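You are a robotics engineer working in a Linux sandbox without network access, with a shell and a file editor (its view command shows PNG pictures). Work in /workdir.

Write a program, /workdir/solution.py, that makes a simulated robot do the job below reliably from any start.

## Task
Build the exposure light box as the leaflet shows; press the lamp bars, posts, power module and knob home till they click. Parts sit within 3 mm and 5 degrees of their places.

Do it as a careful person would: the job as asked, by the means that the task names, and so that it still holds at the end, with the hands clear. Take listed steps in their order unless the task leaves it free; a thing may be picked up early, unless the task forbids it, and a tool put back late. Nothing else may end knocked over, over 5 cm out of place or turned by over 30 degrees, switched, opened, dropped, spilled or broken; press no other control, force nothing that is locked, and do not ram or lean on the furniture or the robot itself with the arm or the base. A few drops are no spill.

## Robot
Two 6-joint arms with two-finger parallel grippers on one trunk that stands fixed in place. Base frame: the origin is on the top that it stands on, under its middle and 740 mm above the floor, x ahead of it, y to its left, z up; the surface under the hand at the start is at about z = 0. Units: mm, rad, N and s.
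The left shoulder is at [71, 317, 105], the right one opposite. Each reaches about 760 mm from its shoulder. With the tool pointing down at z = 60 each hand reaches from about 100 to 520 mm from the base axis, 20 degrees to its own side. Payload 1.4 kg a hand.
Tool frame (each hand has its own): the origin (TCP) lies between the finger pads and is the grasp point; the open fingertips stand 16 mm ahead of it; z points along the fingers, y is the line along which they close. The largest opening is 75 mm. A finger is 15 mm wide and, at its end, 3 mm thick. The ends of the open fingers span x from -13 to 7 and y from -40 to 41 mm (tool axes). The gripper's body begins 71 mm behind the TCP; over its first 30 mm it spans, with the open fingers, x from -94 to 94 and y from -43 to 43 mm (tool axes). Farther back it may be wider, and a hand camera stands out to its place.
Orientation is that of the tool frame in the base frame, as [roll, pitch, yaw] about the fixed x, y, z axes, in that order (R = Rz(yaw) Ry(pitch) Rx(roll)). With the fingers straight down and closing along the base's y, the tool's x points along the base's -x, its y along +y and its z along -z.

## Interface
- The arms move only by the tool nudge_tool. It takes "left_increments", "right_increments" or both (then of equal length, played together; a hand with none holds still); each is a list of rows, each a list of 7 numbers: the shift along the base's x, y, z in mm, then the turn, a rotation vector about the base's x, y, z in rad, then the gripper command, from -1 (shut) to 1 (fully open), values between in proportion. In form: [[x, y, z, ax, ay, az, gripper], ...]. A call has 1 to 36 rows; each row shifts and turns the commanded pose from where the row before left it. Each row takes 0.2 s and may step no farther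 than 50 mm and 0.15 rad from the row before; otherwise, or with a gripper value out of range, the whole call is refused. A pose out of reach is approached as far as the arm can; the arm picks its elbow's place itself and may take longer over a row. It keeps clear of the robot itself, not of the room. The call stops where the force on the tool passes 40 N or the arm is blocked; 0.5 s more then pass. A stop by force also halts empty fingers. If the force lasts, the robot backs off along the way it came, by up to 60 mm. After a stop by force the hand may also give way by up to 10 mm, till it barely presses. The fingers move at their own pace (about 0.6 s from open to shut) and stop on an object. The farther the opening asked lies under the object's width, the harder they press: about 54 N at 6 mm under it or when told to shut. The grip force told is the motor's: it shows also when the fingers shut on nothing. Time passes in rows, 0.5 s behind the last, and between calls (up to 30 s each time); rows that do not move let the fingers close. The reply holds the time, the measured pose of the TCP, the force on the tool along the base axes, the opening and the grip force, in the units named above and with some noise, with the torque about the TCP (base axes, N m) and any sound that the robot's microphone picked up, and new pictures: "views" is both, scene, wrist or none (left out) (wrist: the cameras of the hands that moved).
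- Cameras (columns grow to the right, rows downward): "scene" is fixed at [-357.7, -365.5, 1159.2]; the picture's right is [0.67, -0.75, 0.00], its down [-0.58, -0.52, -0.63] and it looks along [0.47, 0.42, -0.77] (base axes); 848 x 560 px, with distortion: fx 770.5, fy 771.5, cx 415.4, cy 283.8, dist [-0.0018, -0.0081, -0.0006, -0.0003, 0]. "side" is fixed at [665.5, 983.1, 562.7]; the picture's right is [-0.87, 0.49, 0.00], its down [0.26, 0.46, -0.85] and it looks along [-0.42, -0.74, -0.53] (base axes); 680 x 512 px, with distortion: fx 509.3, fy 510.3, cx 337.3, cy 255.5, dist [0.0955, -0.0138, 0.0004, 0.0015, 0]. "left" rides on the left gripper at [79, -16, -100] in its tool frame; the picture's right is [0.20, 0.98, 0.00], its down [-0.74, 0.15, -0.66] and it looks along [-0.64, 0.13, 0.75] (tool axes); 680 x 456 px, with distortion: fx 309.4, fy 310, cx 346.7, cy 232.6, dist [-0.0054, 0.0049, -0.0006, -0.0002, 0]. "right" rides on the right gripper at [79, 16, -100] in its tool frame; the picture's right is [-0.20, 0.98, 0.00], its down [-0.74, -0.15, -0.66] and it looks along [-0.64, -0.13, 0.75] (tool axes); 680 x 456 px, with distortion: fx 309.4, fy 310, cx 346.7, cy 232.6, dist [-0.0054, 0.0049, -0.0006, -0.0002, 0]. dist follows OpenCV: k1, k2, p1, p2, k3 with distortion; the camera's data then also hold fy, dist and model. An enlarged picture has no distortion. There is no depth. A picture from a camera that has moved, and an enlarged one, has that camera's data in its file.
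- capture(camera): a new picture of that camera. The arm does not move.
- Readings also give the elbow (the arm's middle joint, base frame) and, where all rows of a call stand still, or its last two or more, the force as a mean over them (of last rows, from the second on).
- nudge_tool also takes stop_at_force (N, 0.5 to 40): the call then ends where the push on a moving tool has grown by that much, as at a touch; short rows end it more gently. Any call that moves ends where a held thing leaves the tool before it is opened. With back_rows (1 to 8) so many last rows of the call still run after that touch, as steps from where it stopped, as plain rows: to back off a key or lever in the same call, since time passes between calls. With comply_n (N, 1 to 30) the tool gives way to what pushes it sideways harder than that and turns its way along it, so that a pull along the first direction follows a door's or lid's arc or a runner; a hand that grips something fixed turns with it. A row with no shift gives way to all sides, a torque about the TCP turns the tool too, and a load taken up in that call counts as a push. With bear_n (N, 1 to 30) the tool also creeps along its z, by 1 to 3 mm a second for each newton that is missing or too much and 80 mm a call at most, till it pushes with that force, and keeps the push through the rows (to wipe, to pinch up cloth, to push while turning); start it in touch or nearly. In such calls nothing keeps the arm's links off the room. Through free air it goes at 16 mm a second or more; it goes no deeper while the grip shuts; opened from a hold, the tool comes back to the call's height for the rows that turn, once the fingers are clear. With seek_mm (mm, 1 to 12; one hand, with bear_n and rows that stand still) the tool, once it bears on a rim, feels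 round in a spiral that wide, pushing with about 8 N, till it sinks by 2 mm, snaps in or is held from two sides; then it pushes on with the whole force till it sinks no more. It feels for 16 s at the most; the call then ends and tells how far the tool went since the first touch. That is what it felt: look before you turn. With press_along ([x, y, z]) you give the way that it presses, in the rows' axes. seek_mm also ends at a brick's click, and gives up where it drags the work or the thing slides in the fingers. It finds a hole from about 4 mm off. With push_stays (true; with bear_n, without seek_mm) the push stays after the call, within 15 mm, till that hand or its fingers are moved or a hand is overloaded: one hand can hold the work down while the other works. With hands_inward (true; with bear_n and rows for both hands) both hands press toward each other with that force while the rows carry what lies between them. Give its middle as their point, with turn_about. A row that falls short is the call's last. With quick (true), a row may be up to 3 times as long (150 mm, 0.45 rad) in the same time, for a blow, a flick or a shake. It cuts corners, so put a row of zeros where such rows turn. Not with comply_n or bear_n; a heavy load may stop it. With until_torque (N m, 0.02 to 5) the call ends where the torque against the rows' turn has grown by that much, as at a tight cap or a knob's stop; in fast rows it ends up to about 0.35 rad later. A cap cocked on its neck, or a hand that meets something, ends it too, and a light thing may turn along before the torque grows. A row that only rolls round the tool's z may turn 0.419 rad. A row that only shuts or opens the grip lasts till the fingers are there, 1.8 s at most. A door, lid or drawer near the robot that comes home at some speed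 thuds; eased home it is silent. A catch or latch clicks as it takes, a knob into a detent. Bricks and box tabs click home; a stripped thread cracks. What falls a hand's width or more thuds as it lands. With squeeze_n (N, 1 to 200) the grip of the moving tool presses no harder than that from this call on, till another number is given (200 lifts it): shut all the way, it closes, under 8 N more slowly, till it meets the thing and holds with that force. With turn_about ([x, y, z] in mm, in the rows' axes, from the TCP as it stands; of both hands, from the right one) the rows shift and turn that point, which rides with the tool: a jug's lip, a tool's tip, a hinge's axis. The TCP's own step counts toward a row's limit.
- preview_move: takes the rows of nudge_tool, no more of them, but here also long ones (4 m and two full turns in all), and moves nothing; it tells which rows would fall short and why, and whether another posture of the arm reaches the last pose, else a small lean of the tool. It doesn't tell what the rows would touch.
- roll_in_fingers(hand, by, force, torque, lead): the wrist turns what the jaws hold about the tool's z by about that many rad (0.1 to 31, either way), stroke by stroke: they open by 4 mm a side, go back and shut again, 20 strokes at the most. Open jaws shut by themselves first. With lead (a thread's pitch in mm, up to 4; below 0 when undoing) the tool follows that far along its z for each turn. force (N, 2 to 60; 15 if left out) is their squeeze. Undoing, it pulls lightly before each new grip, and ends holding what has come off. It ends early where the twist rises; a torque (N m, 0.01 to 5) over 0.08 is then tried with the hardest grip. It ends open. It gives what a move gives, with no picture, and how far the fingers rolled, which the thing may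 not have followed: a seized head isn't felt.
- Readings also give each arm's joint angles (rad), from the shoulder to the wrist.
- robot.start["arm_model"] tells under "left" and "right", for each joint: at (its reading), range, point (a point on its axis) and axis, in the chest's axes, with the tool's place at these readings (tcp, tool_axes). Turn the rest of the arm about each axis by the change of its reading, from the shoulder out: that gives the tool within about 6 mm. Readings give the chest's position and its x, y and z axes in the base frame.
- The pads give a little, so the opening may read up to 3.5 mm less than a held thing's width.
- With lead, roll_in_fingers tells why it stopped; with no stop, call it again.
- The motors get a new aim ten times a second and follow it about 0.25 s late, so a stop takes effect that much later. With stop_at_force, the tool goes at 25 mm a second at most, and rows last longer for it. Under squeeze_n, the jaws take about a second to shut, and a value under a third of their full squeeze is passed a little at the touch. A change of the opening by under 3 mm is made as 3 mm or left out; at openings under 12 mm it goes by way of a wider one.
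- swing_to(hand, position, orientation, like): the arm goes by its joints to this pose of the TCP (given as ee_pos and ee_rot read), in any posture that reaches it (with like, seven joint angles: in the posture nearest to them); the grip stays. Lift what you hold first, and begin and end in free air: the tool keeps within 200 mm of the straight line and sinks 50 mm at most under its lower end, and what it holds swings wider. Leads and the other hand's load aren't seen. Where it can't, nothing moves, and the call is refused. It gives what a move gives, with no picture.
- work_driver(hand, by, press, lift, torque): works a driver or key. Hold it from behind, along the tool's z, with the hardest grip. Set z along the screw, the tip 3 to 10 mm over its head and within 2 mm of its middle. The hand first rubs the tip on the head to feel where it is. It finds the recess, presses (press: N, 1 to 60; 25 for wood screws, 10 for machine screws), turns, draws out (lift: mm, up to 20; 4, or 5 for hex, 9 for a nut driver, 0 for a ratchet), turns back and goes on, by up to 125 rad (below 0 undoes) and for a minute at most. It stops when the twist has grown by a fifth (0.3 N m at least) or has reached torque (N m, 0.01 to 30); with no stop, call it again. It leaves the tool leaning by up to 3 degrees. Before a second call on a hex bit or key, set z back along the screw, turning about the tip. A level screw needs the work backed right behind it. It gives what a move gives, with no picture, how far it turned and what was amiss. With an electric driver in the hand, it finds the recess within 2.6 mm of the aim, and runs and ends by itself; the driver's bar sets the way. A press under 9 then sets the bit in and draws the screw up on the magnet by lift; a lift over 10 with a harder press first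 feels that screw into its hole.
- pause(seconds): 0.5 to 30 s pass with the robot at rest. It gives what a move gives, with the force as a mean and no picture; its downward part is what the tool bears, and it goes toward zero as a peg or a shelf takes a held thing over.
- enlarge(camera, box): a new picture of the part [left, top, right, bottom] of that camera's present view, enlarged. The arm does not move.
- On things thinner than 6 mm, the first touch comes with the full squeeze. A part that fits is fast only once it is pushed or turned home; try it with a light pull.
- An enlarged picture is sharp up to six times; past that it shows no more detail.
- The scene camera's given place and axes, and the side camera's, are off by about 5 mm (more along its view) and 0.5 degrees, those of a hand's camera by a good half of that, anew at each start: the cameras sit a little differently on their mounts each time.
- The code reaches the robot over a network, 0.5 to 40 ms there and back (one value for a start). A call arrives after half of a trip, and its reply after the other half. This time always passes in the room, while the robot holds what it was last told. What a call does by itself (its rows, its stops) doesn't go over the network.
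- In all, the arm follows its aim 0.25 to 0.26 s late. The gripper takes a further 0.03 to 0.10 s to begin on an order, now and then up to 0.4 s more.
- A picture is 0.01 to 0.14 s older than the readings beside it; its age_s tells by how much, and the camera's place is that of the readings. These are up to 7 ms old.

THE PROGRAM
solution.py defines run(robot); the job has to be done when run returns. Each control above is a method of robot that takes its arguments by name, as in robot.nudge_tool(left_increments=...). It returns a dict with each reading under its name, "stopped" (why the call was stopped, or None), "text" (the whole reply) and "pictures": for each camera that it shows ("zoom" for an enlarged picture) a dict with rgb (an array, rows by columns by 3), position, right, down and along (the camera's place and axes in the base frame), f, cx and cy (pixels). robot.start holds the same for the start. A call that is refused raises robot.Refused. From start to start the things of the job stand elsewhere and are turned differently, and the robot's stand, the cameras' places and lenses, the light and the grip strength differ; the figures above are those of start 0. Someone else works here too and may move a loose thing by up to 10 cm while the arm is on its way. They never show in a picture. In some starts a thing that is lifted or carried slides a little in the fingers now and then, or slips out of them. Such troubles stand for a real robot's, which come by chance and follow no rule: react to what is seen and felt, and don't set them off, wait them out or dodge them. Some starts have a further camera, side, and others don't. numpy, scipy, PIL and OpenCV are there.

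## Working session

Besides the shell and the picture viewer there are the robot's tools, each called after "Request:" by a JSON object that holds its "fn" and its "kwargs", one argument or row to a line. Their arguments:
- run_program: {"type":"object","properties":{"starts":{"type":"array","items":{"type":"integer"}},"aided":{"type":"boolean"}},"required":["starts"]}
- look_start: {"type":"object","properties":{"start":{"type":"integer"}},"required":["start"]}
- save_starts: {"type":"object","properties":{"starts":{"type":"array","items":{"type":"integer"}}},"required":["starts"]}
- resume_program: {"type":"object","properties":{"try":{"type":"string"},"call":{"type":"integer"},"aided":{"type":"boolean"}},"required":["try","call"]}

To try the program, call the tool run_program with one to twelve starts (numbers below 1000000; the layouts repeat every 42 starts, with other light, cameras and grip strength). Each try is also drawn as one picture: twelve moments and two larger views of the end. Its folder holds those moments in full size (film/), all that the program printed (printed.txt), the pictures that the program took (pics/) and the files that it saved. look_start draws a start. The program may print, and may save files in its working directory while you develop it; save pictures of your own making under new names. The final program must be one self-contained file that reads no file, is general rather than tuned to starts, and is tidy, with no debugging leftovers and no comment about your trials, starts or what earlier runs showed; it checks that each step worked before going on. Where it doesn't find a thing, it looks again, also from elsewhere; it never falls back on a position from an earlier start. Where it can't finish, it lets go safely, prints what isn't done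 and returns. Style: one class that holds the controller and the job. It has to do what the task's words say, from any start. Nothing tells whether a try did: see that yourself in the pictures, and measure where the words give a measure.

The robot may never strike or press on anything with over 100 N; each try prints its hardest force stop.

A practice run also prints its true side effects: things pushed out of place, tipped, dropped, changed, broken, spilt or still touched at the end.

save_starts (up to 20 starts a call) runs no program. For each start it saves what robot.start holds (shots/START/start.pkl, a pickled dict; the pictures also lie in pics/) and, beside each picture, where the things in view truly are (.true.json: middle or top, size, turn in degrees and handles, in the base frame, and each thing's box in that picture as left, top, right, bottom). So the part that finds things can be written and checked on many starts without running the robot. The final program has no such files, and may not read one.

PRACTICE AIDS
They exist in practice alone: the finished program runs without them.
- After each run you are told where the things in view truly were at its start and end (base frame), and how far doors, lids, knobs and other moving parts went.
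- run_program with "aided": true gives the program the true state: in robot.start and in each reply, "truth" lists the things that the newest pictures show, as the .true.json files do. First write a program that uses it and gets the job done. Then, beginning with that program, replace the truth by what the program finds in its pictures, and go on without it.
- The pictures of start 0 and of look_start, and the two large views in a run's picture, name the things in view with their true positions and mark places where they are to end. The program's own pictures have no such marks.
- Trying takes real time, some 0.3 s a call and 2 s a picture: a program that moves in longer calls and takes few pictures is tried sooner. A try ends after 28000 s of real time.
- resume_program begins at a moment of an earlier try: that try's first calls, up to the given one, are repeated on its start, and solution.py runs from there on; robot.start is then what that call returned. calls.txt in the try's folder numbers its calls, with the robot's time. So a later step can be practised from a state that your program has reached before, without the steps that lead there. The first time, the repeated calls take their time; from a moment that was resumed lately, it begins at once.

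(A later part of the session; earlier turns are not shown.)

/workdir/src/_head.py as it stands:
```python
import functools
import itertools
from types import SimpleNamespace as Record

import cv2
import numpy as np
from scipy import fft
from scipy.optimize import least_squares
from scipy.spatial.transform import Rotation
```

Request:
{"fn": "run_program", "kwargs": {
  "starts": [0,2,11,14,23,28],
  "aided": true
}}

```text
start 0: the program ran to its end; ended at 124 s after 59 calls; force stops 0; side effects: none; picture: runs/011_start0/film.png
truly, at the start (base frame, mm): short wall middle [350.0, 527.0, 41.0], turned -103.0 degrees; short wall middle [383.0, 519.0, 41.0], turned -103.0 degrees; long wall middle [416.0, 512.0, 41.0], turned -103.0 degrees; long wall middle [449.0, 504.0, 41.0], turned -103.0 degrees; glass top middle [564.0, 477.0, 17.0], turned -103.0 degrees; pressure lid middle [458.0, -57.0, 28.0], turned -103.0 degrees; lamp bar middle [132.0, -9.0, 8.0], turned 121.0 degrees; lamp bar middle [273.0, -10.0, 17.0], turned -103.0 degrees; lamp bar middle [316.0, -19.0, 17.0], turned -103.0 degrees; lamp bar middle [273.0, -234.0, 13.0], turned 9.0 degrees; corner post middle [229.0, -148.0, 52.0], turned -103.0 degrees; corner post middle [283.0, -161.0, 52.0], turned -103.0 degrees; corner post middle [336.0, -173.0, 52.0], turned -103.0 degrees; corner post middle [390.0, -185.0, 52.0], turned -103.0 degrees; power module middle [313.0, 294.0, 21.0], turned -103.0 degrees; timer knob middle [153.0, 132.0, 10.0], turned 31.0 degrees
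truly, at the end (base frame, mm): short wall middle [350.0, 527.0, 41.0], turned -103.0 degrees; short wall middle [383.0, 519.0, 41.0], turned -103.0 degrees; long wall middle [416.0, 512.0, 41.0], turned -103.0 degrees; long wall middle [449.0, 504.0, 41.0], turned -103.0 degrees; glass top middle [564.0, 477.0, 17.0], turned -103.0 degrees; pressure lid middle [458.0, -57.0, 28.0], turned -103.0 degrees; lamp bar middle [132.0, -9.0, 8.0], turned 121.0 degrees; lamp bar middle [273.0, -10.0, 17.0], turned -103.0 degrees; lamp bar middle [316.0, -19.0, 17.0], turned -103.0 degrees; lamp bar middle [273.0, -234.0, 13.0], turned 9.0 degrees; corner post middle [229.0, -148.0, 52.0], turned -103.0 degrees; corner post middle [283.0, -161.0, 52.0], turned -103.0 degrees; corner post middle [336.0, -173.0, 52.0], turned -103.0 degrees; corner post middle [390.0, -185.0, 52.0], turned -103.0 degrees; power module middle [313.0, 294.0, 21.0], turned -103.0 degrees; timer knob middle [153.0, 132.0, 10.0], turned 31.0 degrees

start 2: the program ran to its end; ended at 127 s after 59 calls; force stops 0; side effects: none; picture: runs/011_start2/film.png
truly, at the start (base frame, mm): short wall middle [225.0, 90.0, 41.0], turned -83.0 degrees; short wall middle [259.0, 94.0, 41.0], turned -83.0 degrees; long wall middle [293.0, 99.0, 41.0], turned -83.0 degrees; long wall middle [326.0, 103.0, 41.0], turned -83.0 degrees; glass top middle [443.0, 118.0, 17.0], turned -83.0 degrees; pressure lid middle [530.0, -420.0, 28.0], turned -83.0 degrees; lamp bar middle [520.0, -641.0, 8.0], turned 21.0 degrees; lamp bar middle [265.0, -471.0, 16.0], turned 16.0 degrees; lamp bar middle [384.0, -434.0, 17.0], turned -83.0 degrees; lamp bar middle [427.0, -428.0, 17.0],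 turned -83.0 degrees; corner post middle [347.0, -585.0, 52.0], turned -83.0 degrees; corner post middle [402.0, -578.0, 52.0], turned -83.0 degrees; corner post middle [456.0, -571.0, 52.0], turned -83.0 degrees; corner post middle [511.0, -564.0, 52.0], turned -83.0 degrees; power module middle [69.0, -103.0, 12.0], turned 38.0 degrees; timer knob middle [175.0, 13.0, 10.0], turned -153.0 degrees
truly, at the end (base frame, mm): short wall middle [225.0, 90.0, 41.0], turned -83.0 degrees; short wall middle [259.0, 94.0, 41.0], turned -83.0 degrees; long wall middle [293.0, 99.0, 41.0], turned -83.0 degrees; long wall middle [326.0, 103.0, 41.0], turned -83.0 degrees; glass top middle [443.0, 118.0, 17.0], turned -83.0 degrees; pressure lid middle [530.0, -420.0, 28.0], turned -83.0 degrees; lamp bar middle [520.0, -641.0, 8.0], turned 21.0 degrees; lamp bar middle [265.0, -471.0, 16.0], turned 16.0 degrees; lamp bar middle [384.0, -434.0, 17.0], turned -83.0 degrees; lamp bar middle [427.0, -428.0, 17.0], turned -83.0 degrees; corner post middle [347.0, -585.0, 52.0], turned -83.0 degrees; corner post middle [402.0, -578.0, 52.0], turned -83.0 degrees; corner post middle [456.0, -571.0, 52.0], turned -83.0 degrees; corner post middle [511.0, -564.0, 52.0], turned -83.0 degrees; power module middle [69.0, -103.0, 12.0], turned 38.0 degrees; timer knob middle [175.0, 13.0, 10.0], turned -153.0 degrees

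start 11: the program ran to its end; ended at 128 s after 59 calls; force stops 0; side effects: none; picture: runs/011_start11/film.png
truly, at the start (base frame, mm): short wall middle [550.0, 560.0, 41.0], turned -127.0 degrees; short wall middle [577.0, 539.0, 41.0], turned -127.0 degrees; long wall middle [604.0, 519.0, 41.0], turned -127.0 degrees; long wall middle [631.0, 498.0, 41.0], turned -127.0 degrees; glass top middle [801.0, 444.0, 17.0], turned 50.0 degrees; pressure lid middle [409.0, -17.0, 28.0], turned -127.0 degrees; lamp bar middle [225.0, 129.0, 17.0], turned -127.0 degrees; lamp bar middle [106.0, -78.0, 13.0], turned 1.0 degrees; lamp bar middle [295.0, 76.0, 17.0], turned -127.0 degrees; lamp bar middle [100.0, 153.0, 8.0], turned 20.0 degrees; corner post middle [163.0, -6.0, 52.0], turned -127.0 degrees; corner post middle [207.0, -40.0, 52.0], turned -127.0 degrees; corner post middle [250.0, -73.0, 52.0], turned -127.0 degrees; corner post middle [294.0, -106.0, 52.0], turned -127.0 degrees; power module middle [339.0, 545.0, 12.0], turned 68.0 degrees; timer knob middle [346.0, 263.0, 19.0], turned -127.0 degrees
truly, at the end (base frame, mm): short wall middle [550.0, 560.0, 41.0], turned -127.0 degrees; short wall middle [577.0, 539.0, 41.0], turned -127.0 degrees; long wall middle [604.0, 519.0, 41.0], turned -127.0 degrees; long wall middle [631.0, 498.0, 41.0], turned -127.0 degrees; glass top middle [801.0, 444.0, 17.0], turned 50.0 degrees; pressure lid middle [409.0, -17.0, 28.0], turned -127.0 degrees; lamp bar middle [225.0, 129.0, 17.0], turned -127.0 degrees; lamp bar middle [106.0, -78.0, 13.0], turned 1.0 degrees; lamp bar middle [295.0, 76.0, 17.0], turned -127.0 degrees; lamp bar middle [100.0, 153.0, 8.0], turned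 20.0 degrees; corner post middle [163.0, -6.0, 52.0], turned -127.0 degrees; corner post middle [207.0, -40.0, 52.0], turned -127.0 degrees; corner post middle [250.0, -73.0, 52.0], turned -127.0 degrees; corner post middle [294.0, -106.0, 52.0], turned -127.0 degrees; power module middle [339.0, 545.0, 12.0], turned 68.0 degrees; timer knob middle [346.0, 263.0, 19.0], turned -127.0 degrees

start 14: the program ran to its end; ended at 168 s after 72 calls; force stops 0; side effects: none; picture: runs/011_start14/film.png
truly, at the start (base frame, mm): short wall middle [260.0, 455.0, 41.0], turned -93.0 degrees; short wall middle [294.0, 453.0, 41.0], turned -93.0 degrees; long wall middle [328.0, 451.0, 41.0], turned -93.0 degrees; long wall middle [362.0, 449.0, 41.0], turned -93.0 degrees; glass top middle [480.0, 442.0, 17.0], turned -93.0 degrees; pressure lid middle [464.0, -103.0, 28.0], turned -93.0 degrees; lamp bar middle [297.0, -368.0, 8.0], turned 133.0 degrees; lamp bar middle [273.0, -86.0, 17.0], turned -93.0 degrees; lamp bar middle [317.0, -89.0, 17.0], turned -93.0 degrees; lamp bar middle [119.0, -79.0, 8.0], turned -62.0 degrees; corner post middle [253.0, -230.0, 52.0], turned -93.0 degrees; corner post middle [308.0, -234.0, 52.0], turned -93.0 degrees; corner post middle [363.0, -237.0, 52.0], turned -93.0 degrees; corner post middle [418.0, -240.0, 52.0], turned -93.0 degrees; power module middle [263.0, 220.0, 21.0], turned -93.0 degrees; timer knob middle [196.0, 21.0, 15.0], turned 100.0 degrees
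truly, at the end (base frame, mm): short wall middle [260.0, 455.0, 41.0], turned -93.0 degrees; short wall middle [294.0, 453.0, 41.0], turned -93.0 degrees; long wall middle [328.0, 451.0, 41.0], turned -93.0 degrees; long wall middle [362.0, 449.0, 41.0], turned -93.0 degrees; glass top middle [480.0, 442.0, 17.0], turned -93.0 degrees; pressure lid middle [464.0, -103.0, 28.0], turned -93.0 degrees; lamp bar middle [297.0, -368.0, 8.0], turned 133.0 degrees; lamp bar middle [273.0, -86.0, 17.0], turned -93.0 degrees; lamp bar middle [317.0, -89.0, 17.0], turned -93.0 degrees; lamp bar middle [119.0, -79.0, 8.0], turned -62.0 degrees; corner post middle [253.0, -230.0, 52.0], turned -93.0 degrees; corner post middle [308.0, -234.0, 52.0], turned -93.0 degrees; corner post middle [363.0, -237.0, 52.0], turned -93.0 degrees; corner post middle [418.0, -240.0, 52.0], turned -93.0 degrees; power module middle [263.0, 220.0, 21.0], turned -93.0 degrees; timer knob middle [196.0, 21.0, 15.0], turned 100.0 degrees

start 23: the program ran to its end; ended at 143 s after 68 calls; force stops 0; side effects: none; picture: runs/011_start23/film.png
truly, at the start (base frame, mm): short wall middle [249.0, 429.0, 41.0], turned -95.0 degrees; short wall middle [283.0, 426.0, 41.0], turned -95.0 degrees; long wall middle [317.0, 423.0, 41.0], turned -95.0 degrees; long wall middle [351.0, 420.0, 41.0], turned -95.0 degrees; glass top middle [468.0, 409.0, 17.0], turned -95.0 degrees; pressure lid middle [437.0, -135.0, 28.0], turned -95.0 degrees; lamp bar middle [228.0, -350.0, 13.0], turned -145.0 degrees; lamp bar middle [180.0, -162.0, 17.0], turned 3.0 degrees; lamp bar middle [291.0, -117.0, 17.0], turned -95.0 degrees; lamp bar middle [335.0, -121.0, 17.0], turned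 -95.0 degrees; corner post middle [223.0, -257.0, 52.0], turned -95.0 degrees; corner post middle [278.0, -262.0, 52.0], turned -95.0 degrees; corner post middle [332.0, -266.0, 52.0], turned -95.0 degrees; corner post middle [387.0, -271.0, 52.0], turned -95.0 degrees; power module middle [142.0, -88.0, 12.0], turned 44.0 degrees; timer knob middle [137.0, 2.0, 10.0], turned -136.0 degrees
truly, at the end (base frame, mm): short wall middle [249.0, 429.0, 41.0], turned -95.0 degrees; short wall middle [283.0, 426.0, 41.0], turned -95.0 degrees; long wall middle [317.0, 423.0, 41.0], turned -95.0 degrees; long wall middle [351.0, 420.0, 41.0], turned -95.0 degrees; glass top middle [468.0, 409.0, 17.0], turned -95.0 degrees; pressure lid middle [437.0, -135.0, 28.0], turned -95.0 degrees; lamp bar middle [228.0, -350.0, 13.0], turned -145.0 degrees; lamp bar middle [180.0, -162.0, 17.0], turned 3.0 degrees; lamp bar middle [291.0, -117.0, 17.0], turned -95.0 degrees; lamp bar middle [335.0, -121.0, 17.0], turned -95.0 degrees; corner post middle [223.0, -257.0, 52.0], turned -95.0 degrees; corner post middle [278.0, -262.0, 52.0], turned -95.0 degrees; corner post middle [332.0, -266.0, 52.0], turned -95.0 degrees; corner post middle [387.0, -271.0, 52.0], turned -95.0 degrees; power module middle [142.0, -88.0, 12.0], turned 44.0 degrees; timer knob middle [137.0, 2.0, 10.0], turned -136.0 degrees

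start 28: the program ran to its end; ended at 144 s after 59 calls; force stops 0; side effects: none; picture: runs/011_start28/film.png
truly, at the start (base frame, mm): short wall middle [252.0, 664.0, 41.0], turned -94.0 degrees; short wall middle [286.0, 662.0, 41.0], turned -94.0 degrees; long wall middle [320.0, 660.0, 41.0], turned -94.0 degrees; long wall middle [354.0, 657.0, 41.0], turned -94.0 degrees; glass top middle [472.0, 650.0, 17.0], turned -94.0 degrees; pressure lid middle [456.0, 105.0, 28.0], turned -94.0 degrees; lamp bar middle [354.0, -111.0, 14.0], turned -48.0 degrees; lamp bar middle [208.0, -88.0, 8.0], turned 6.0 degrees; lamp bar middle [91.0, 130.0, 8.0], turned 64.0 degrees; lamp bar middle [353.0, 116.0, 17.0], turned -94.0 degrees; corner post middle [245.0, -22.0, 52.0], turned -94.0 degrees; corner post middle [300.0, -26.0, 52.0], turned -94.0 degrees; corner post middle [355.0, -29.0, 52.0], turned -94.0 degrees; corner post middle [410.0, -32.0, 52.0], turned -94.0 degrees; power module middle [119.0, 583.0, 12.0], turned 166.0 degrees; timer knob middle [171.0, 160.0, 10.0], turned -99.0 degrees
truly, at the end (base frame, mm): short wall middle [252.0, 664.0, 41.0], turned -94.0 degrees; short wall middle [286.0, 662.0, 41.0], turned -94.0 degrees; long wall middle [320.0, 660.0, 41.0], turned -94.0 degrees; long wall middle [354.0, 657.0, 41.0], turned -94.0 degrees; glass top middle [472.0, 650.0, 17.0], turned -94.0 degrees; pressure lid middle [456.0, 105.0, 28.0], turned -94.0 degrees; lamp bar middle [354.0, -111.0, 14.0], turned -48.0 degrees; lamp bar middle [208.0, -88.0, 8.0], turned 6.0 degrees; lamp bar middle [91.0, 130.0, 8.0], turned 64.0 degrees; lamp bar middle [353.0, 116.0, 17.0], turned -94.0 degrees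; corner post middle [245.0, -22.0, 52.0], turned -94.0 degrees; corner post middle [300.0, -26.0, 52.0], turned -94.0 degrees; corner post middle [355.0, -29.0, 52.0], turned -94.0 degrees; corner post middle [410.0, -32.0, 52.0], turned -94.0 degrees; power module middle [119.0, 583.0, 12.0], turned 166.0 degrees; timer knob middle [171.0, 160.0, 10.0], turned -99.0 degrees
```

```bash
cd /workdir; for d in $(ls -d runs/* | tail -6); do echo $d; grep -e scene -e side -e travel $d/trace.txt | cut -c1-200; grep sight $d/trace.txt | awk '{printf "%s ",$6}'; grep -B1 band $d/trace.txt | grep refit | awk '{printf "rms %s ",$6}'; echo; done
```

```text
runs/011_start0
[38 t85 c7] scene 0.97 [-3.04  2.09 -4.91 -0.37 -0.22  0.08]
[39 t85 c7] side 0.98 [-12.75  15.92  -5.32   0.12   0.19  -0.21]
0.96 0.97 0.97 0.91 0.98 0.98 0.97 0.98 0.96 0.96 0.98 0.98 0.95 0.98 1.0 1.0 rms 0.64 rms 0.82 
runs/011_start11
[38 t87 c7] scene 0.98 [  2.19   1.63 -12.48  -0.76   0.08  -0.05]
[39 t87 c8] side 0.86 [-3.48  7.38  2.34 -0.17 -0.26  0.11]
0.98 0.97 0.99 0.98 0.89 0.99 0.99 0.98 0.94 0.97 0.97 0.98 0.98 0.97 0.98 0.97 rms 0.49 rms 0.93 
runs/011_start14
[44 t109 c12] scene 0.62 [-16.52  21.96  35.02  -2.21  -2.3   -1.5 ]
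[45 t109 c12] side 0.75 [ 10.16 -16.77  -0.32  -0.08   0.11  -0.26]
[48 t116 c13] scene 0.98 [5.46 4.85 5.74 0.43 0.22 0.04]
[49 t116 c13] side 0.83 [ 12.01 -18.21   0.27  -0.09   0.09  -0.29]
0.98 0.99 0.99 0.97 0.99 0.98 0.98 0.98 0.98 0.98 0.97 0.98 0.98 0.97 0.99 0.96 rms 0.77 rms 0.7 
runs/011_start2
[38 t87 c8] scene 0.97 [ 2.18  1.59 -2.9  -0.17 -0.35  0.05]
[39 t87 c8] side 0.93 [-4.64  2.04  0.92  0.01 -0.1  -0.08]
0.97 0.98 0.98 0.94 0.96 0.99 0.98 0.96 0.97 0.92 0.98 0.91 0.98 0.97 0.94 0.95 rms 0.65 rms 0.78 
runs/011_start23
[39 t82 c8] scene 0.2 [-168.33  288.85  -24.91   -2.27    1.62    2.7 ]
[40 t82 c8] side 0.98 [ 1.87  0.36 -3.77  0.18 -0.22  0.08]
[43 t88 c9] scene 0.56 [ 43.53 -26.49  45.29  -2.05   3.59   2.91]
[46 t97 c10] scene 0.34 [ 5.31  2.52  1.19  0.47 -0.44  0.2 ]
0.97 0.98 0.95 0.96 0.97 0.99 0.97 0.99 0.98 0.99 0.98 0.98 0.99 0.98 0.98 0.98 rms 0.75 rms 1.04 
runs/011_start28
[38 t98 c8] scene 1.0 [-1.86  0.78  4.14 -0.33  0.39  0.11]
[39 t98 c8] side 0.92 [11.22 24.34  2.03  0.14 -0.13 -0.16]
0.98 0.98 0.98 0.97 0.9 1.0 0.97 0.98 0.97 0.94 0.94 0.96 0.97 0.95 0.94 0.98 rms 1.26 rms 0.71 
```

```bash
cd /workdir && ls && wc -l src/*.py && cat mk.sh ed.py
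```

```text
# Notes (keep up to date)
Leaflet order: 4 lamp bars; knob+power module; 4 posts; 2 long (black) walls; 2 short (orange) walls; glass top; lid.
shots/0..29 = saved starts (layouts 30..41 not yet seen).  mont.py: python3 mont.py out.png cols width files...
D.pkl
S.pkl
__pycache__
e1.py
e2.py
e3.py
e4.py
e5.py
ed.py
lib.py
m1.png
m2.png
mk.sh
mont.py
obs0.pkl
pics
rec.py
runs
shots
solution.py
src
src_patch.py
start0
t1.py
t10.py
t11.py
t12.py
t13.py
t14.py
t15.py
t16.py
t17.py
t18.py
t19.py
t2.py
t20.py
t3.py
t4.py
t5.py
t6.py
t7.py
t8.py
t9.py
   10 src/_head.py
  187 src/a_geom.py
   99 src/b_shapes.py
  221 src/c_kit.py
  136 src/d_vision.py
   84 src/e_search.py
  172 src/m_class.py
  211 src/n_look.py
 1120 total
#!/bin/bash
# mk.sh main.py  -> dev build with recorder
cd /workdir; cat src/_head.py src/[a-y]*.py $1 rec.py > solution.py; python3 -m py_compile solution.py
import glob
def sub(name,*pairs):
    p=glob.glob(f'/workdir/src/{name}*.py')[0] if not name.endswith('.py') else '/workdir/'+name
    s=open(p).read()
    for a,b in zip(pairs[::2],pairs[1::2]):
        assert s.count(a)==1,(s.count(a),a)
        s=s.replace(a,b)
    open(p,'w').write(s)
def method(name,meth,text):
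    """replace a whole def (method or function)"""
    import re
    p=glob.glob(f'/workdir/src/{name}*.py')[0]; s=open(p).read()
    m=re.search(r'^( *)def %s\(.*?(?=\n+(?:\1(?:def |# ---|@)|\S)|\n*\Z)'%meth,s,re.S|re.M); assert m,meth
    open(p,'w').write(s[:m.start()]+text.strip('\n')+s[m.end():])
```

```bash
cd /workdir && cat src/_head.py src/a_geom.py src/b_shapes.py
```

```text
import functools
import itertools
from types import SimpleNamespace as Record

import cv2
import numpy as np
from scipy import fft
from scipy.optimize import least_squares
from scipy.spatial.transform import Rotation

# ---------------------------------------------------------------- poses

EX, EY, EZ = np.eye(3)


def unit(v):
    return np.asarray(v, float) / (np.linalg.norm(v, axis=-1, keepdims=True) + 1e-12)


def rot(v):
    """Rotation matrix of a rotation vector."""
    return Rotation.from_rotvec(np.array(v, float)).as_matrix()


def rotvec(R):
    return Rotation.from_matrix(np.array(R)[..., :3, :3]).as_rotvec()


def pose(p=(0, 0, 0), R=None):
    T = np.eye(4)
    T[:3, 3] = p
    if R is not None:
        T[:3, :3] = R
    return T


def flat(x, y, z, yaw=0.0):
    return pose((x, y, z), rot(EZ * yaw))


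def inv(T):
    return np.linalg.inv(T)


def carry(T, P):
    """The points P moved by the pose T."""
    return np.asarray(P, float) @ T[:3, :3].T + T[:3, 3]


def nudged(T, d):
    """T shifted by d[:3] and turned by d[3:], both in its own axes."""
    return T @ pose(d[:3], rot(d[3:]))


def gap(A, B):
    """Shift and turn from pose A to pose B, in A's axes."""
    D = inv(A) @ B
    return np.concatenate([D[..., :3, 3], rotvec(D)], -1)


def motion(A, B):
    """Shift and turn from pose A to pose B, in the axes that both are given in."""
    return np.r_[B[:3, 3] - A[:3, 3], rotvec(B[:3, :3] @ A[:3, :3].T)]


def shifted(T, d):
    return pose(T[:3, 3] + d, T[:3, :3])


def heading(T):
    return np.arctan2(T[1, 0], T[0, 0])


# ---------------------------------------------------------------- arms

SIDE = {'left': 1.0, 'right': -1.0}
ARM_FOOT = {h: np.array([60.0, 300.0 * s, 0.0]) for h, s in SIDE.items()}
SHOULDER = np.array([20.0, 0.0, 105.0])
UPPER, FORE, WRIST = 264.0, np.array([245.0, 0.0, 60.0]), 74.0
TCP_FROM_WRIST = np.array([44.0, 0.0, 166.3])
TOOL_AT_ZERO = np.array([[0.0, 0, 1], [0, 1, 0], [-1, 0, 0]])
JOINT_LOW = np.array([-2.4, -1.536, -1.30, -1.536, -1.536, -2.059])
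JOINT_HIGH = np.array([2.4, 2.059, 1.483, 1.536, 1.536, 2.059])
JOINT_AXIS = (2, 1, 1, 1, 2, 0)
LINK_WEIGHT = np.array([0.0, 13.7, 9.8, 4.5, 3.5, 7.4])
STIFFNESS = np.array([80.0, 80, 80, 10, 10, 10])
FRICTION_LAG = np.array([0.004, 0.005, 0.008, 0.007, 0.007, 0.005])
SWINGS = ((1.1, 1.1), (2.0, 2.0), (0.1, 0.1), (-0.4, 0.7), (0.7, -0.4))
# Expected errors of an arm: joint offsets, sag per N m, the shift and turn of its camera, and those of its foot.
ARM_SPREAD = np.r_[1e-4, 0.012, 0.012, [0.04] * 3, 1e-5, 0.001, 0.001, [0.006] * 3, [3.0] * 3, [0.005] * 3,
                   20, 20, 2, 0.008, 0.018, 0.02]


def joints_of(hand, angles):
    """The six joints, counted alike for both arms, from the robot's seven readings."""
    a, s = angles, -SIDE[hand]
    return np.array([s * a[0], a[1], a[3] - np.pi / 2, a[4], -s * (a[5] - np.pi / 2), s * a[6]])


def about(axis, angle):
    """Rotations about a coordinate axis, for an array of angles."""
    i, j = (axis + 1) % 3, (axis + 2) % 3
    R = np.zeros(np.shape(angle) + (3, 3))
    R[..., axis, axis] = 1
    R[..., i, i] = R[..., j, j] = np.cos(angle)
    R[..., j, i] = np.sin(angle)
    R[..., i, j] = -R[..., j, i]
    return R


def chain(hand, q):
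    """Places and orientations of the six joints, and the tool's pose, for joints q (..., 6)."""
    q = np.asarray(q, float)
    links = (SHOULDER, EZ * UPPER, FORE, EX * WRIST, np.zeros(3), TOOL_AT_ZERO @ TCP_FROM_WRIST)
    R, p = np.eye(3), ARM_FOOT[hand] + np.zeros(q.shape[:-1] + (3,))
    places, turns = [], []
    for j, link in enumerate(links):
        R = R @ about(JOINT_AXIS[j], q[..., j])
        places.append(p)
        turns.append(R)
        p = p + R @ link
    T = np.zeros(q.shape[:-1] + (4, 4))
    T[..., :3, :3], T[..., :3, 3], T[..., 3, 3] = R @ TOOL_AT_ZERO, p, 1
    return np.stack(places, -2), np.stack(turns, -3), T


def tool_pose(hand, q):
    return chain(hand, q)[2]


def solve_arm(hand, T):
    """Joints for tool poses T (..., 4, 4), and how far they stay from any limit (rad; below 0: out of reach)."""
    R = T[..., :3, :3]
    w = T[..., :3, 3] - R @ TCP_FROM_WRIST - ARM_FOOT[hand]
    q1 = np.arctan2(w[..., 1], w[..., 0])
    M = about(2, -q1) @ R @ TOOL_AT_ZERO.T
    pitch = np.arctan2(-M[..., 2, 0], M[..., 0, 0])
    q5 = np.arcsin(np.clip(M[..., 1, 0], -1, 1))
    q6 = np.arctan2(-M[..., 1, 2], M[..., 1, 1])
    r = np.hypot(w[..., 0], w[..., 1]) - SHOULDER[0] - WRIST * np.cos(pitch)
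    z = w[..., 2] - SHOULDER[2] + WRIST * np.sin(pitch)
    fore, rise = np.linalg.norm(FORE), np.arctan2(FORE[2], FORE[0])
    c = (r * r + z * z - UPPER ** 2 - fore ** 2) / (2 * UPPER * fore)
    bend = np.arccos(np.clip(c, -1, 1))
    q2 = np.arctan2(r, z) - np.arctan2(fore * np.sin(bend), UPPER + fore * np.cos(bend))
    q3 = bend + rise - np.pi / 2
    q = np.stack([q1, q2, q3, pitch - q2 - q3, q5, q6], -1)
    room = np.minimum(q - JOINT_LOW, JOINT_HIGH - q).min(-1)
    return q, np.minimum(room, 2 * (0.995 - c))


def joint_axes(turns):
    return np.stack([turns[..., j, :, k] for j, k in enumerate(JOINT_AXIS)], -2)


def jacobian(hand, q, point=(0, 0, 0)):
    """Shift (mm) and turn per radian of each joint, in the robot's axes, of a point given in tool axes."""
    places, turns, T = chain(hand, q)
    axes = joint_axes(turns)
    return np.c_[np.cross(axes, carry(T, point) - places), axes].T


def own_weight(q):
    """The torque (N m) that the arm's weight puts on each joint."""
    places, turns, T = chain('left', q)
    middles = (places + np.concatenate([places[..., 1:, :], T[..., None, :3, 3]], -2)) / 2
    beyond = np.triu(np.ones((6, 6))) * LINK_WEIGHT
    levers = beyond @ middles - beyond.sum(1)[:, None] * places
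    return (np.cross(levers / 1000, -EZ) * joint_axes(turns)).sum(-1)


def true_joints(q, error):
    """Where joints that read q truly stand, given their offsets and their sag per N m."""
    return q + error[:6] + error[6:12] * own_weight(q + error[:6])


def read_joints(q, error):
    guess = 2 * q - true_joints(q, error)
    return guess + q - true_joints(guess, error)


def parked(hand, swing=1.1):
    """Joints of an arm that is drawn up and back, and swung out to its own side."""
    return np.array([SIDE[hand] * swing, -0.35, -0.1, 1.35, 0, 0])


def paced(hand, corners, pace):
    """Joints row by row along a path of straight pieces, at most pace mm a row, eased at both ends."""
    fine = np.vstack([np.linspace(a, b, 24) for a, b in zip(corners, corners[1:])])
    T = tool_pose(hand, fine)
    turn = np.linalg.norm(rotvec(inv(T[:-1]) @ T[1:]), axis=1)
    step = np.maximum(np.linalg.norm(np.diff(T[:, :3, 3], axis=0), axis=1), 330 * turn)
    run = np.r_[0, np.cumsum(np.maximum(step, 220 * np.abs(np.diff(fine, axis=0)).max(1)) + 1e-9)]
    n = int(run[-1] / pace + min(1.9, 4 * run[-1] / pace)) + 1
    speed = np.minimum(np.minimum(np.arange(n), np.arange(n)[::-1]) * 0.35 + 0.35, 1)
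    at = np.cumsum(speed) / speed.sum() * run[-1]
    return np.stack([np.interp(at, run, joint) for joint in fine.T], 1)
# ---------------------------------------------------------------- shapes

ANY, DARKER = np.zeros(3), -unit([1, 1, 1])


def edge(a, b, face, other, tone=ANY, step=3.0, trim=1.0, smooth=False):
    """Points along an edge between two faces; tone is the change of colour on leaving the first face."""
    a, b = np.array(a, float), np.array(b, float)
    length = np.linalg.norm(b - a)
    n = max(2, int(length / step + 0.25))
    along = unit(b - a)
    points = a + np.outer(trim + (np.arange(n) + 0.5) / n * (length - 2 * trim), along)
    return np.hstack([points, np.tile(np.r_[along, face, other, tone, smooth], (n, 1))])


def rim(x, y, z, dx, dy, wall=1, up=1, **how):
    """Edges of a level rectangle: a block's rim (wall 1), a pocket's (-1) or a printed patch's (0)."""
    corners = [np.array([x + i * dx / 2, y + j * dy / 2, z]) for i, j in ((-1, -1), (1, -1), (1, 1), (-1, 1))]
    edges = []
    for a, b in zip(corners, corners[1:] + corners[:1]):
        out = np.cross(unit(b - a), EZ)
        ends = (a, b) if (wall > 0) == (up > 0) else (b, a)
        edges.append(edge(*ends, EZ * up, out * wall, **how))
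    return edges


def block(x, y, z0, z1, dx, dy, step=3.0, trim=1.0):
    """The twelve edges of an upright block."""
    edges = rim(x, y, z1, dx, dy, step=step, trim=trim) + rim(x, y, z0, dx, dy, up=-1, step=step, trim=trim)
    for i, j in itertools.product((-1, 1), repeat=2):
        at = (x + i * dx / 2, y + j * dy / 2)
        edges.append(edge((*at, z0), (*at, z1), EX * i, EY * j, step=step, trim=trim))
    return edges


def ring(x, y, z, radius, wall=1, up=1, tone=ANY):
    a = np.linspace(0, 2 * np.pi, int(np.clip(radius * 4, 16, 48)), endpoint=False)
    out = np.c_[np.cos(a), np.sin(a), 0 * a]
    ones = np.ones((len(a), 1))
    return [np.hstack([(x, y, z) + out * radius, np.cross(EZ, out) * wall * up, ones * EZ * up, out * wall,
                       ones * tone, 0 * ones])]


def barrel(x, y, z0, z1, radius, step=2.0):
    """Lines up a cylinder's side, of which only those on its outline show."""
    n = 48
    out = lambda k: np.array([np.cos(2 * np.pi * k / n), np.sin(2 * np.pi * k / n), 0])
    return [edge((x, y, z0) + out(k) * radius, (x, y, z1) + out(k) * radius, out(k - 0.5), out(k + 0.5),
                 step=step, trim=0.5, smooth=True) for k in range(n)]


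def solid(x, y, z0, z1, dx, dy):
    """An upright box as its middle and half sizes."""
    return [x, y, (z0 + z1) / 2, dx / 2, dy / 2, (z1 - z0) / 2]


def shape(edges, boxes, paints):
    """How a thing looks: its edges, the boxes that hide what is behind them, and boxes of a named colour."""
    e = np.vstack(edges)
    return Record(edges=e, points=e[:, :3], along=e[:, 3:6], face=e[:, 6:9], other=e[:, 9:12], tone=e[:, 12:15],
                  smooth=e[:, 15] > 0, boxes=np.array(boxes, float).reshape(-1, 6),
                  paints=[(colour, np.array(box, float)) for colour, box in paints])


def grouped(members):
    """One shape out of several, given as (shape, shift)."""
    return shape([np.c_[f.points + d, f.edges[:, 3:]] for f, d in members],
                 np.vstack([f.boxes + np.r_[d, 0, 0, 0] for f, d in members]),
                 [(colour, box + np.r_[d, 0, 0, 0]) for f, d in members for colour, box in f.paints])


def box_distance(P, box):
    d = np.abs(P - box[:3]) - box[3:]
    return np.sqrt((np.maximum(d, 0) ** 2).sum(-1)) + np.minimum(d.max(-1), 0)


def body_distance(P, r, bodies, beyond=60.0):
    """For each row of balls (middles P, radii r), the least distance from bodies, given as (pose, boxes)."""
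    least = np.full(P.shape[:-1], beyond)
    r = np.broadcast_to(r, least.shape)
    for T, boxes in bodies:
        middles, halves = carry(T, boxes[:, :3]), boxes[:, 3:] @ np.abs(T[:3, :3]).T
        near = P[..., 2] - r < (middles + halves)[:, 2].max() + beyond
        local = carry(inv(T), P[near])
        least[near] = np.min([least[near]] + [box_distance(local, box) - r[near] for box in boxes], 0)
    return least.min(-1)


def ball_distance(P, r, Q, s):
    """For each row, the least distance between two sets of balls."""
    square = (P * P).sum(-1)[..., None] + (Q * Q).sum(-1)[..., None, :] - 2 * P @ np.swapaxes(Q, -1, -2)
    return (np.sqrt(np.maximum(square, 0)) - r[:, None] - s).min((-1, -2))


def skin(boxes, step=22, grow=0.0):
    """Points all over boxes."""
    boxes = np.array(boxes, float) + np.r_[0, 0, 0, grow, grow, grow]
    return np.vstack([np.stack(np.meshgrid(*[np.linspace(c - h, c + h, int(2 * abs(h) / step) + 2)
                                             for c, h in zip(b[:3], b[3:])]), -1).reshape(-1, 3) for b in boxes])
```

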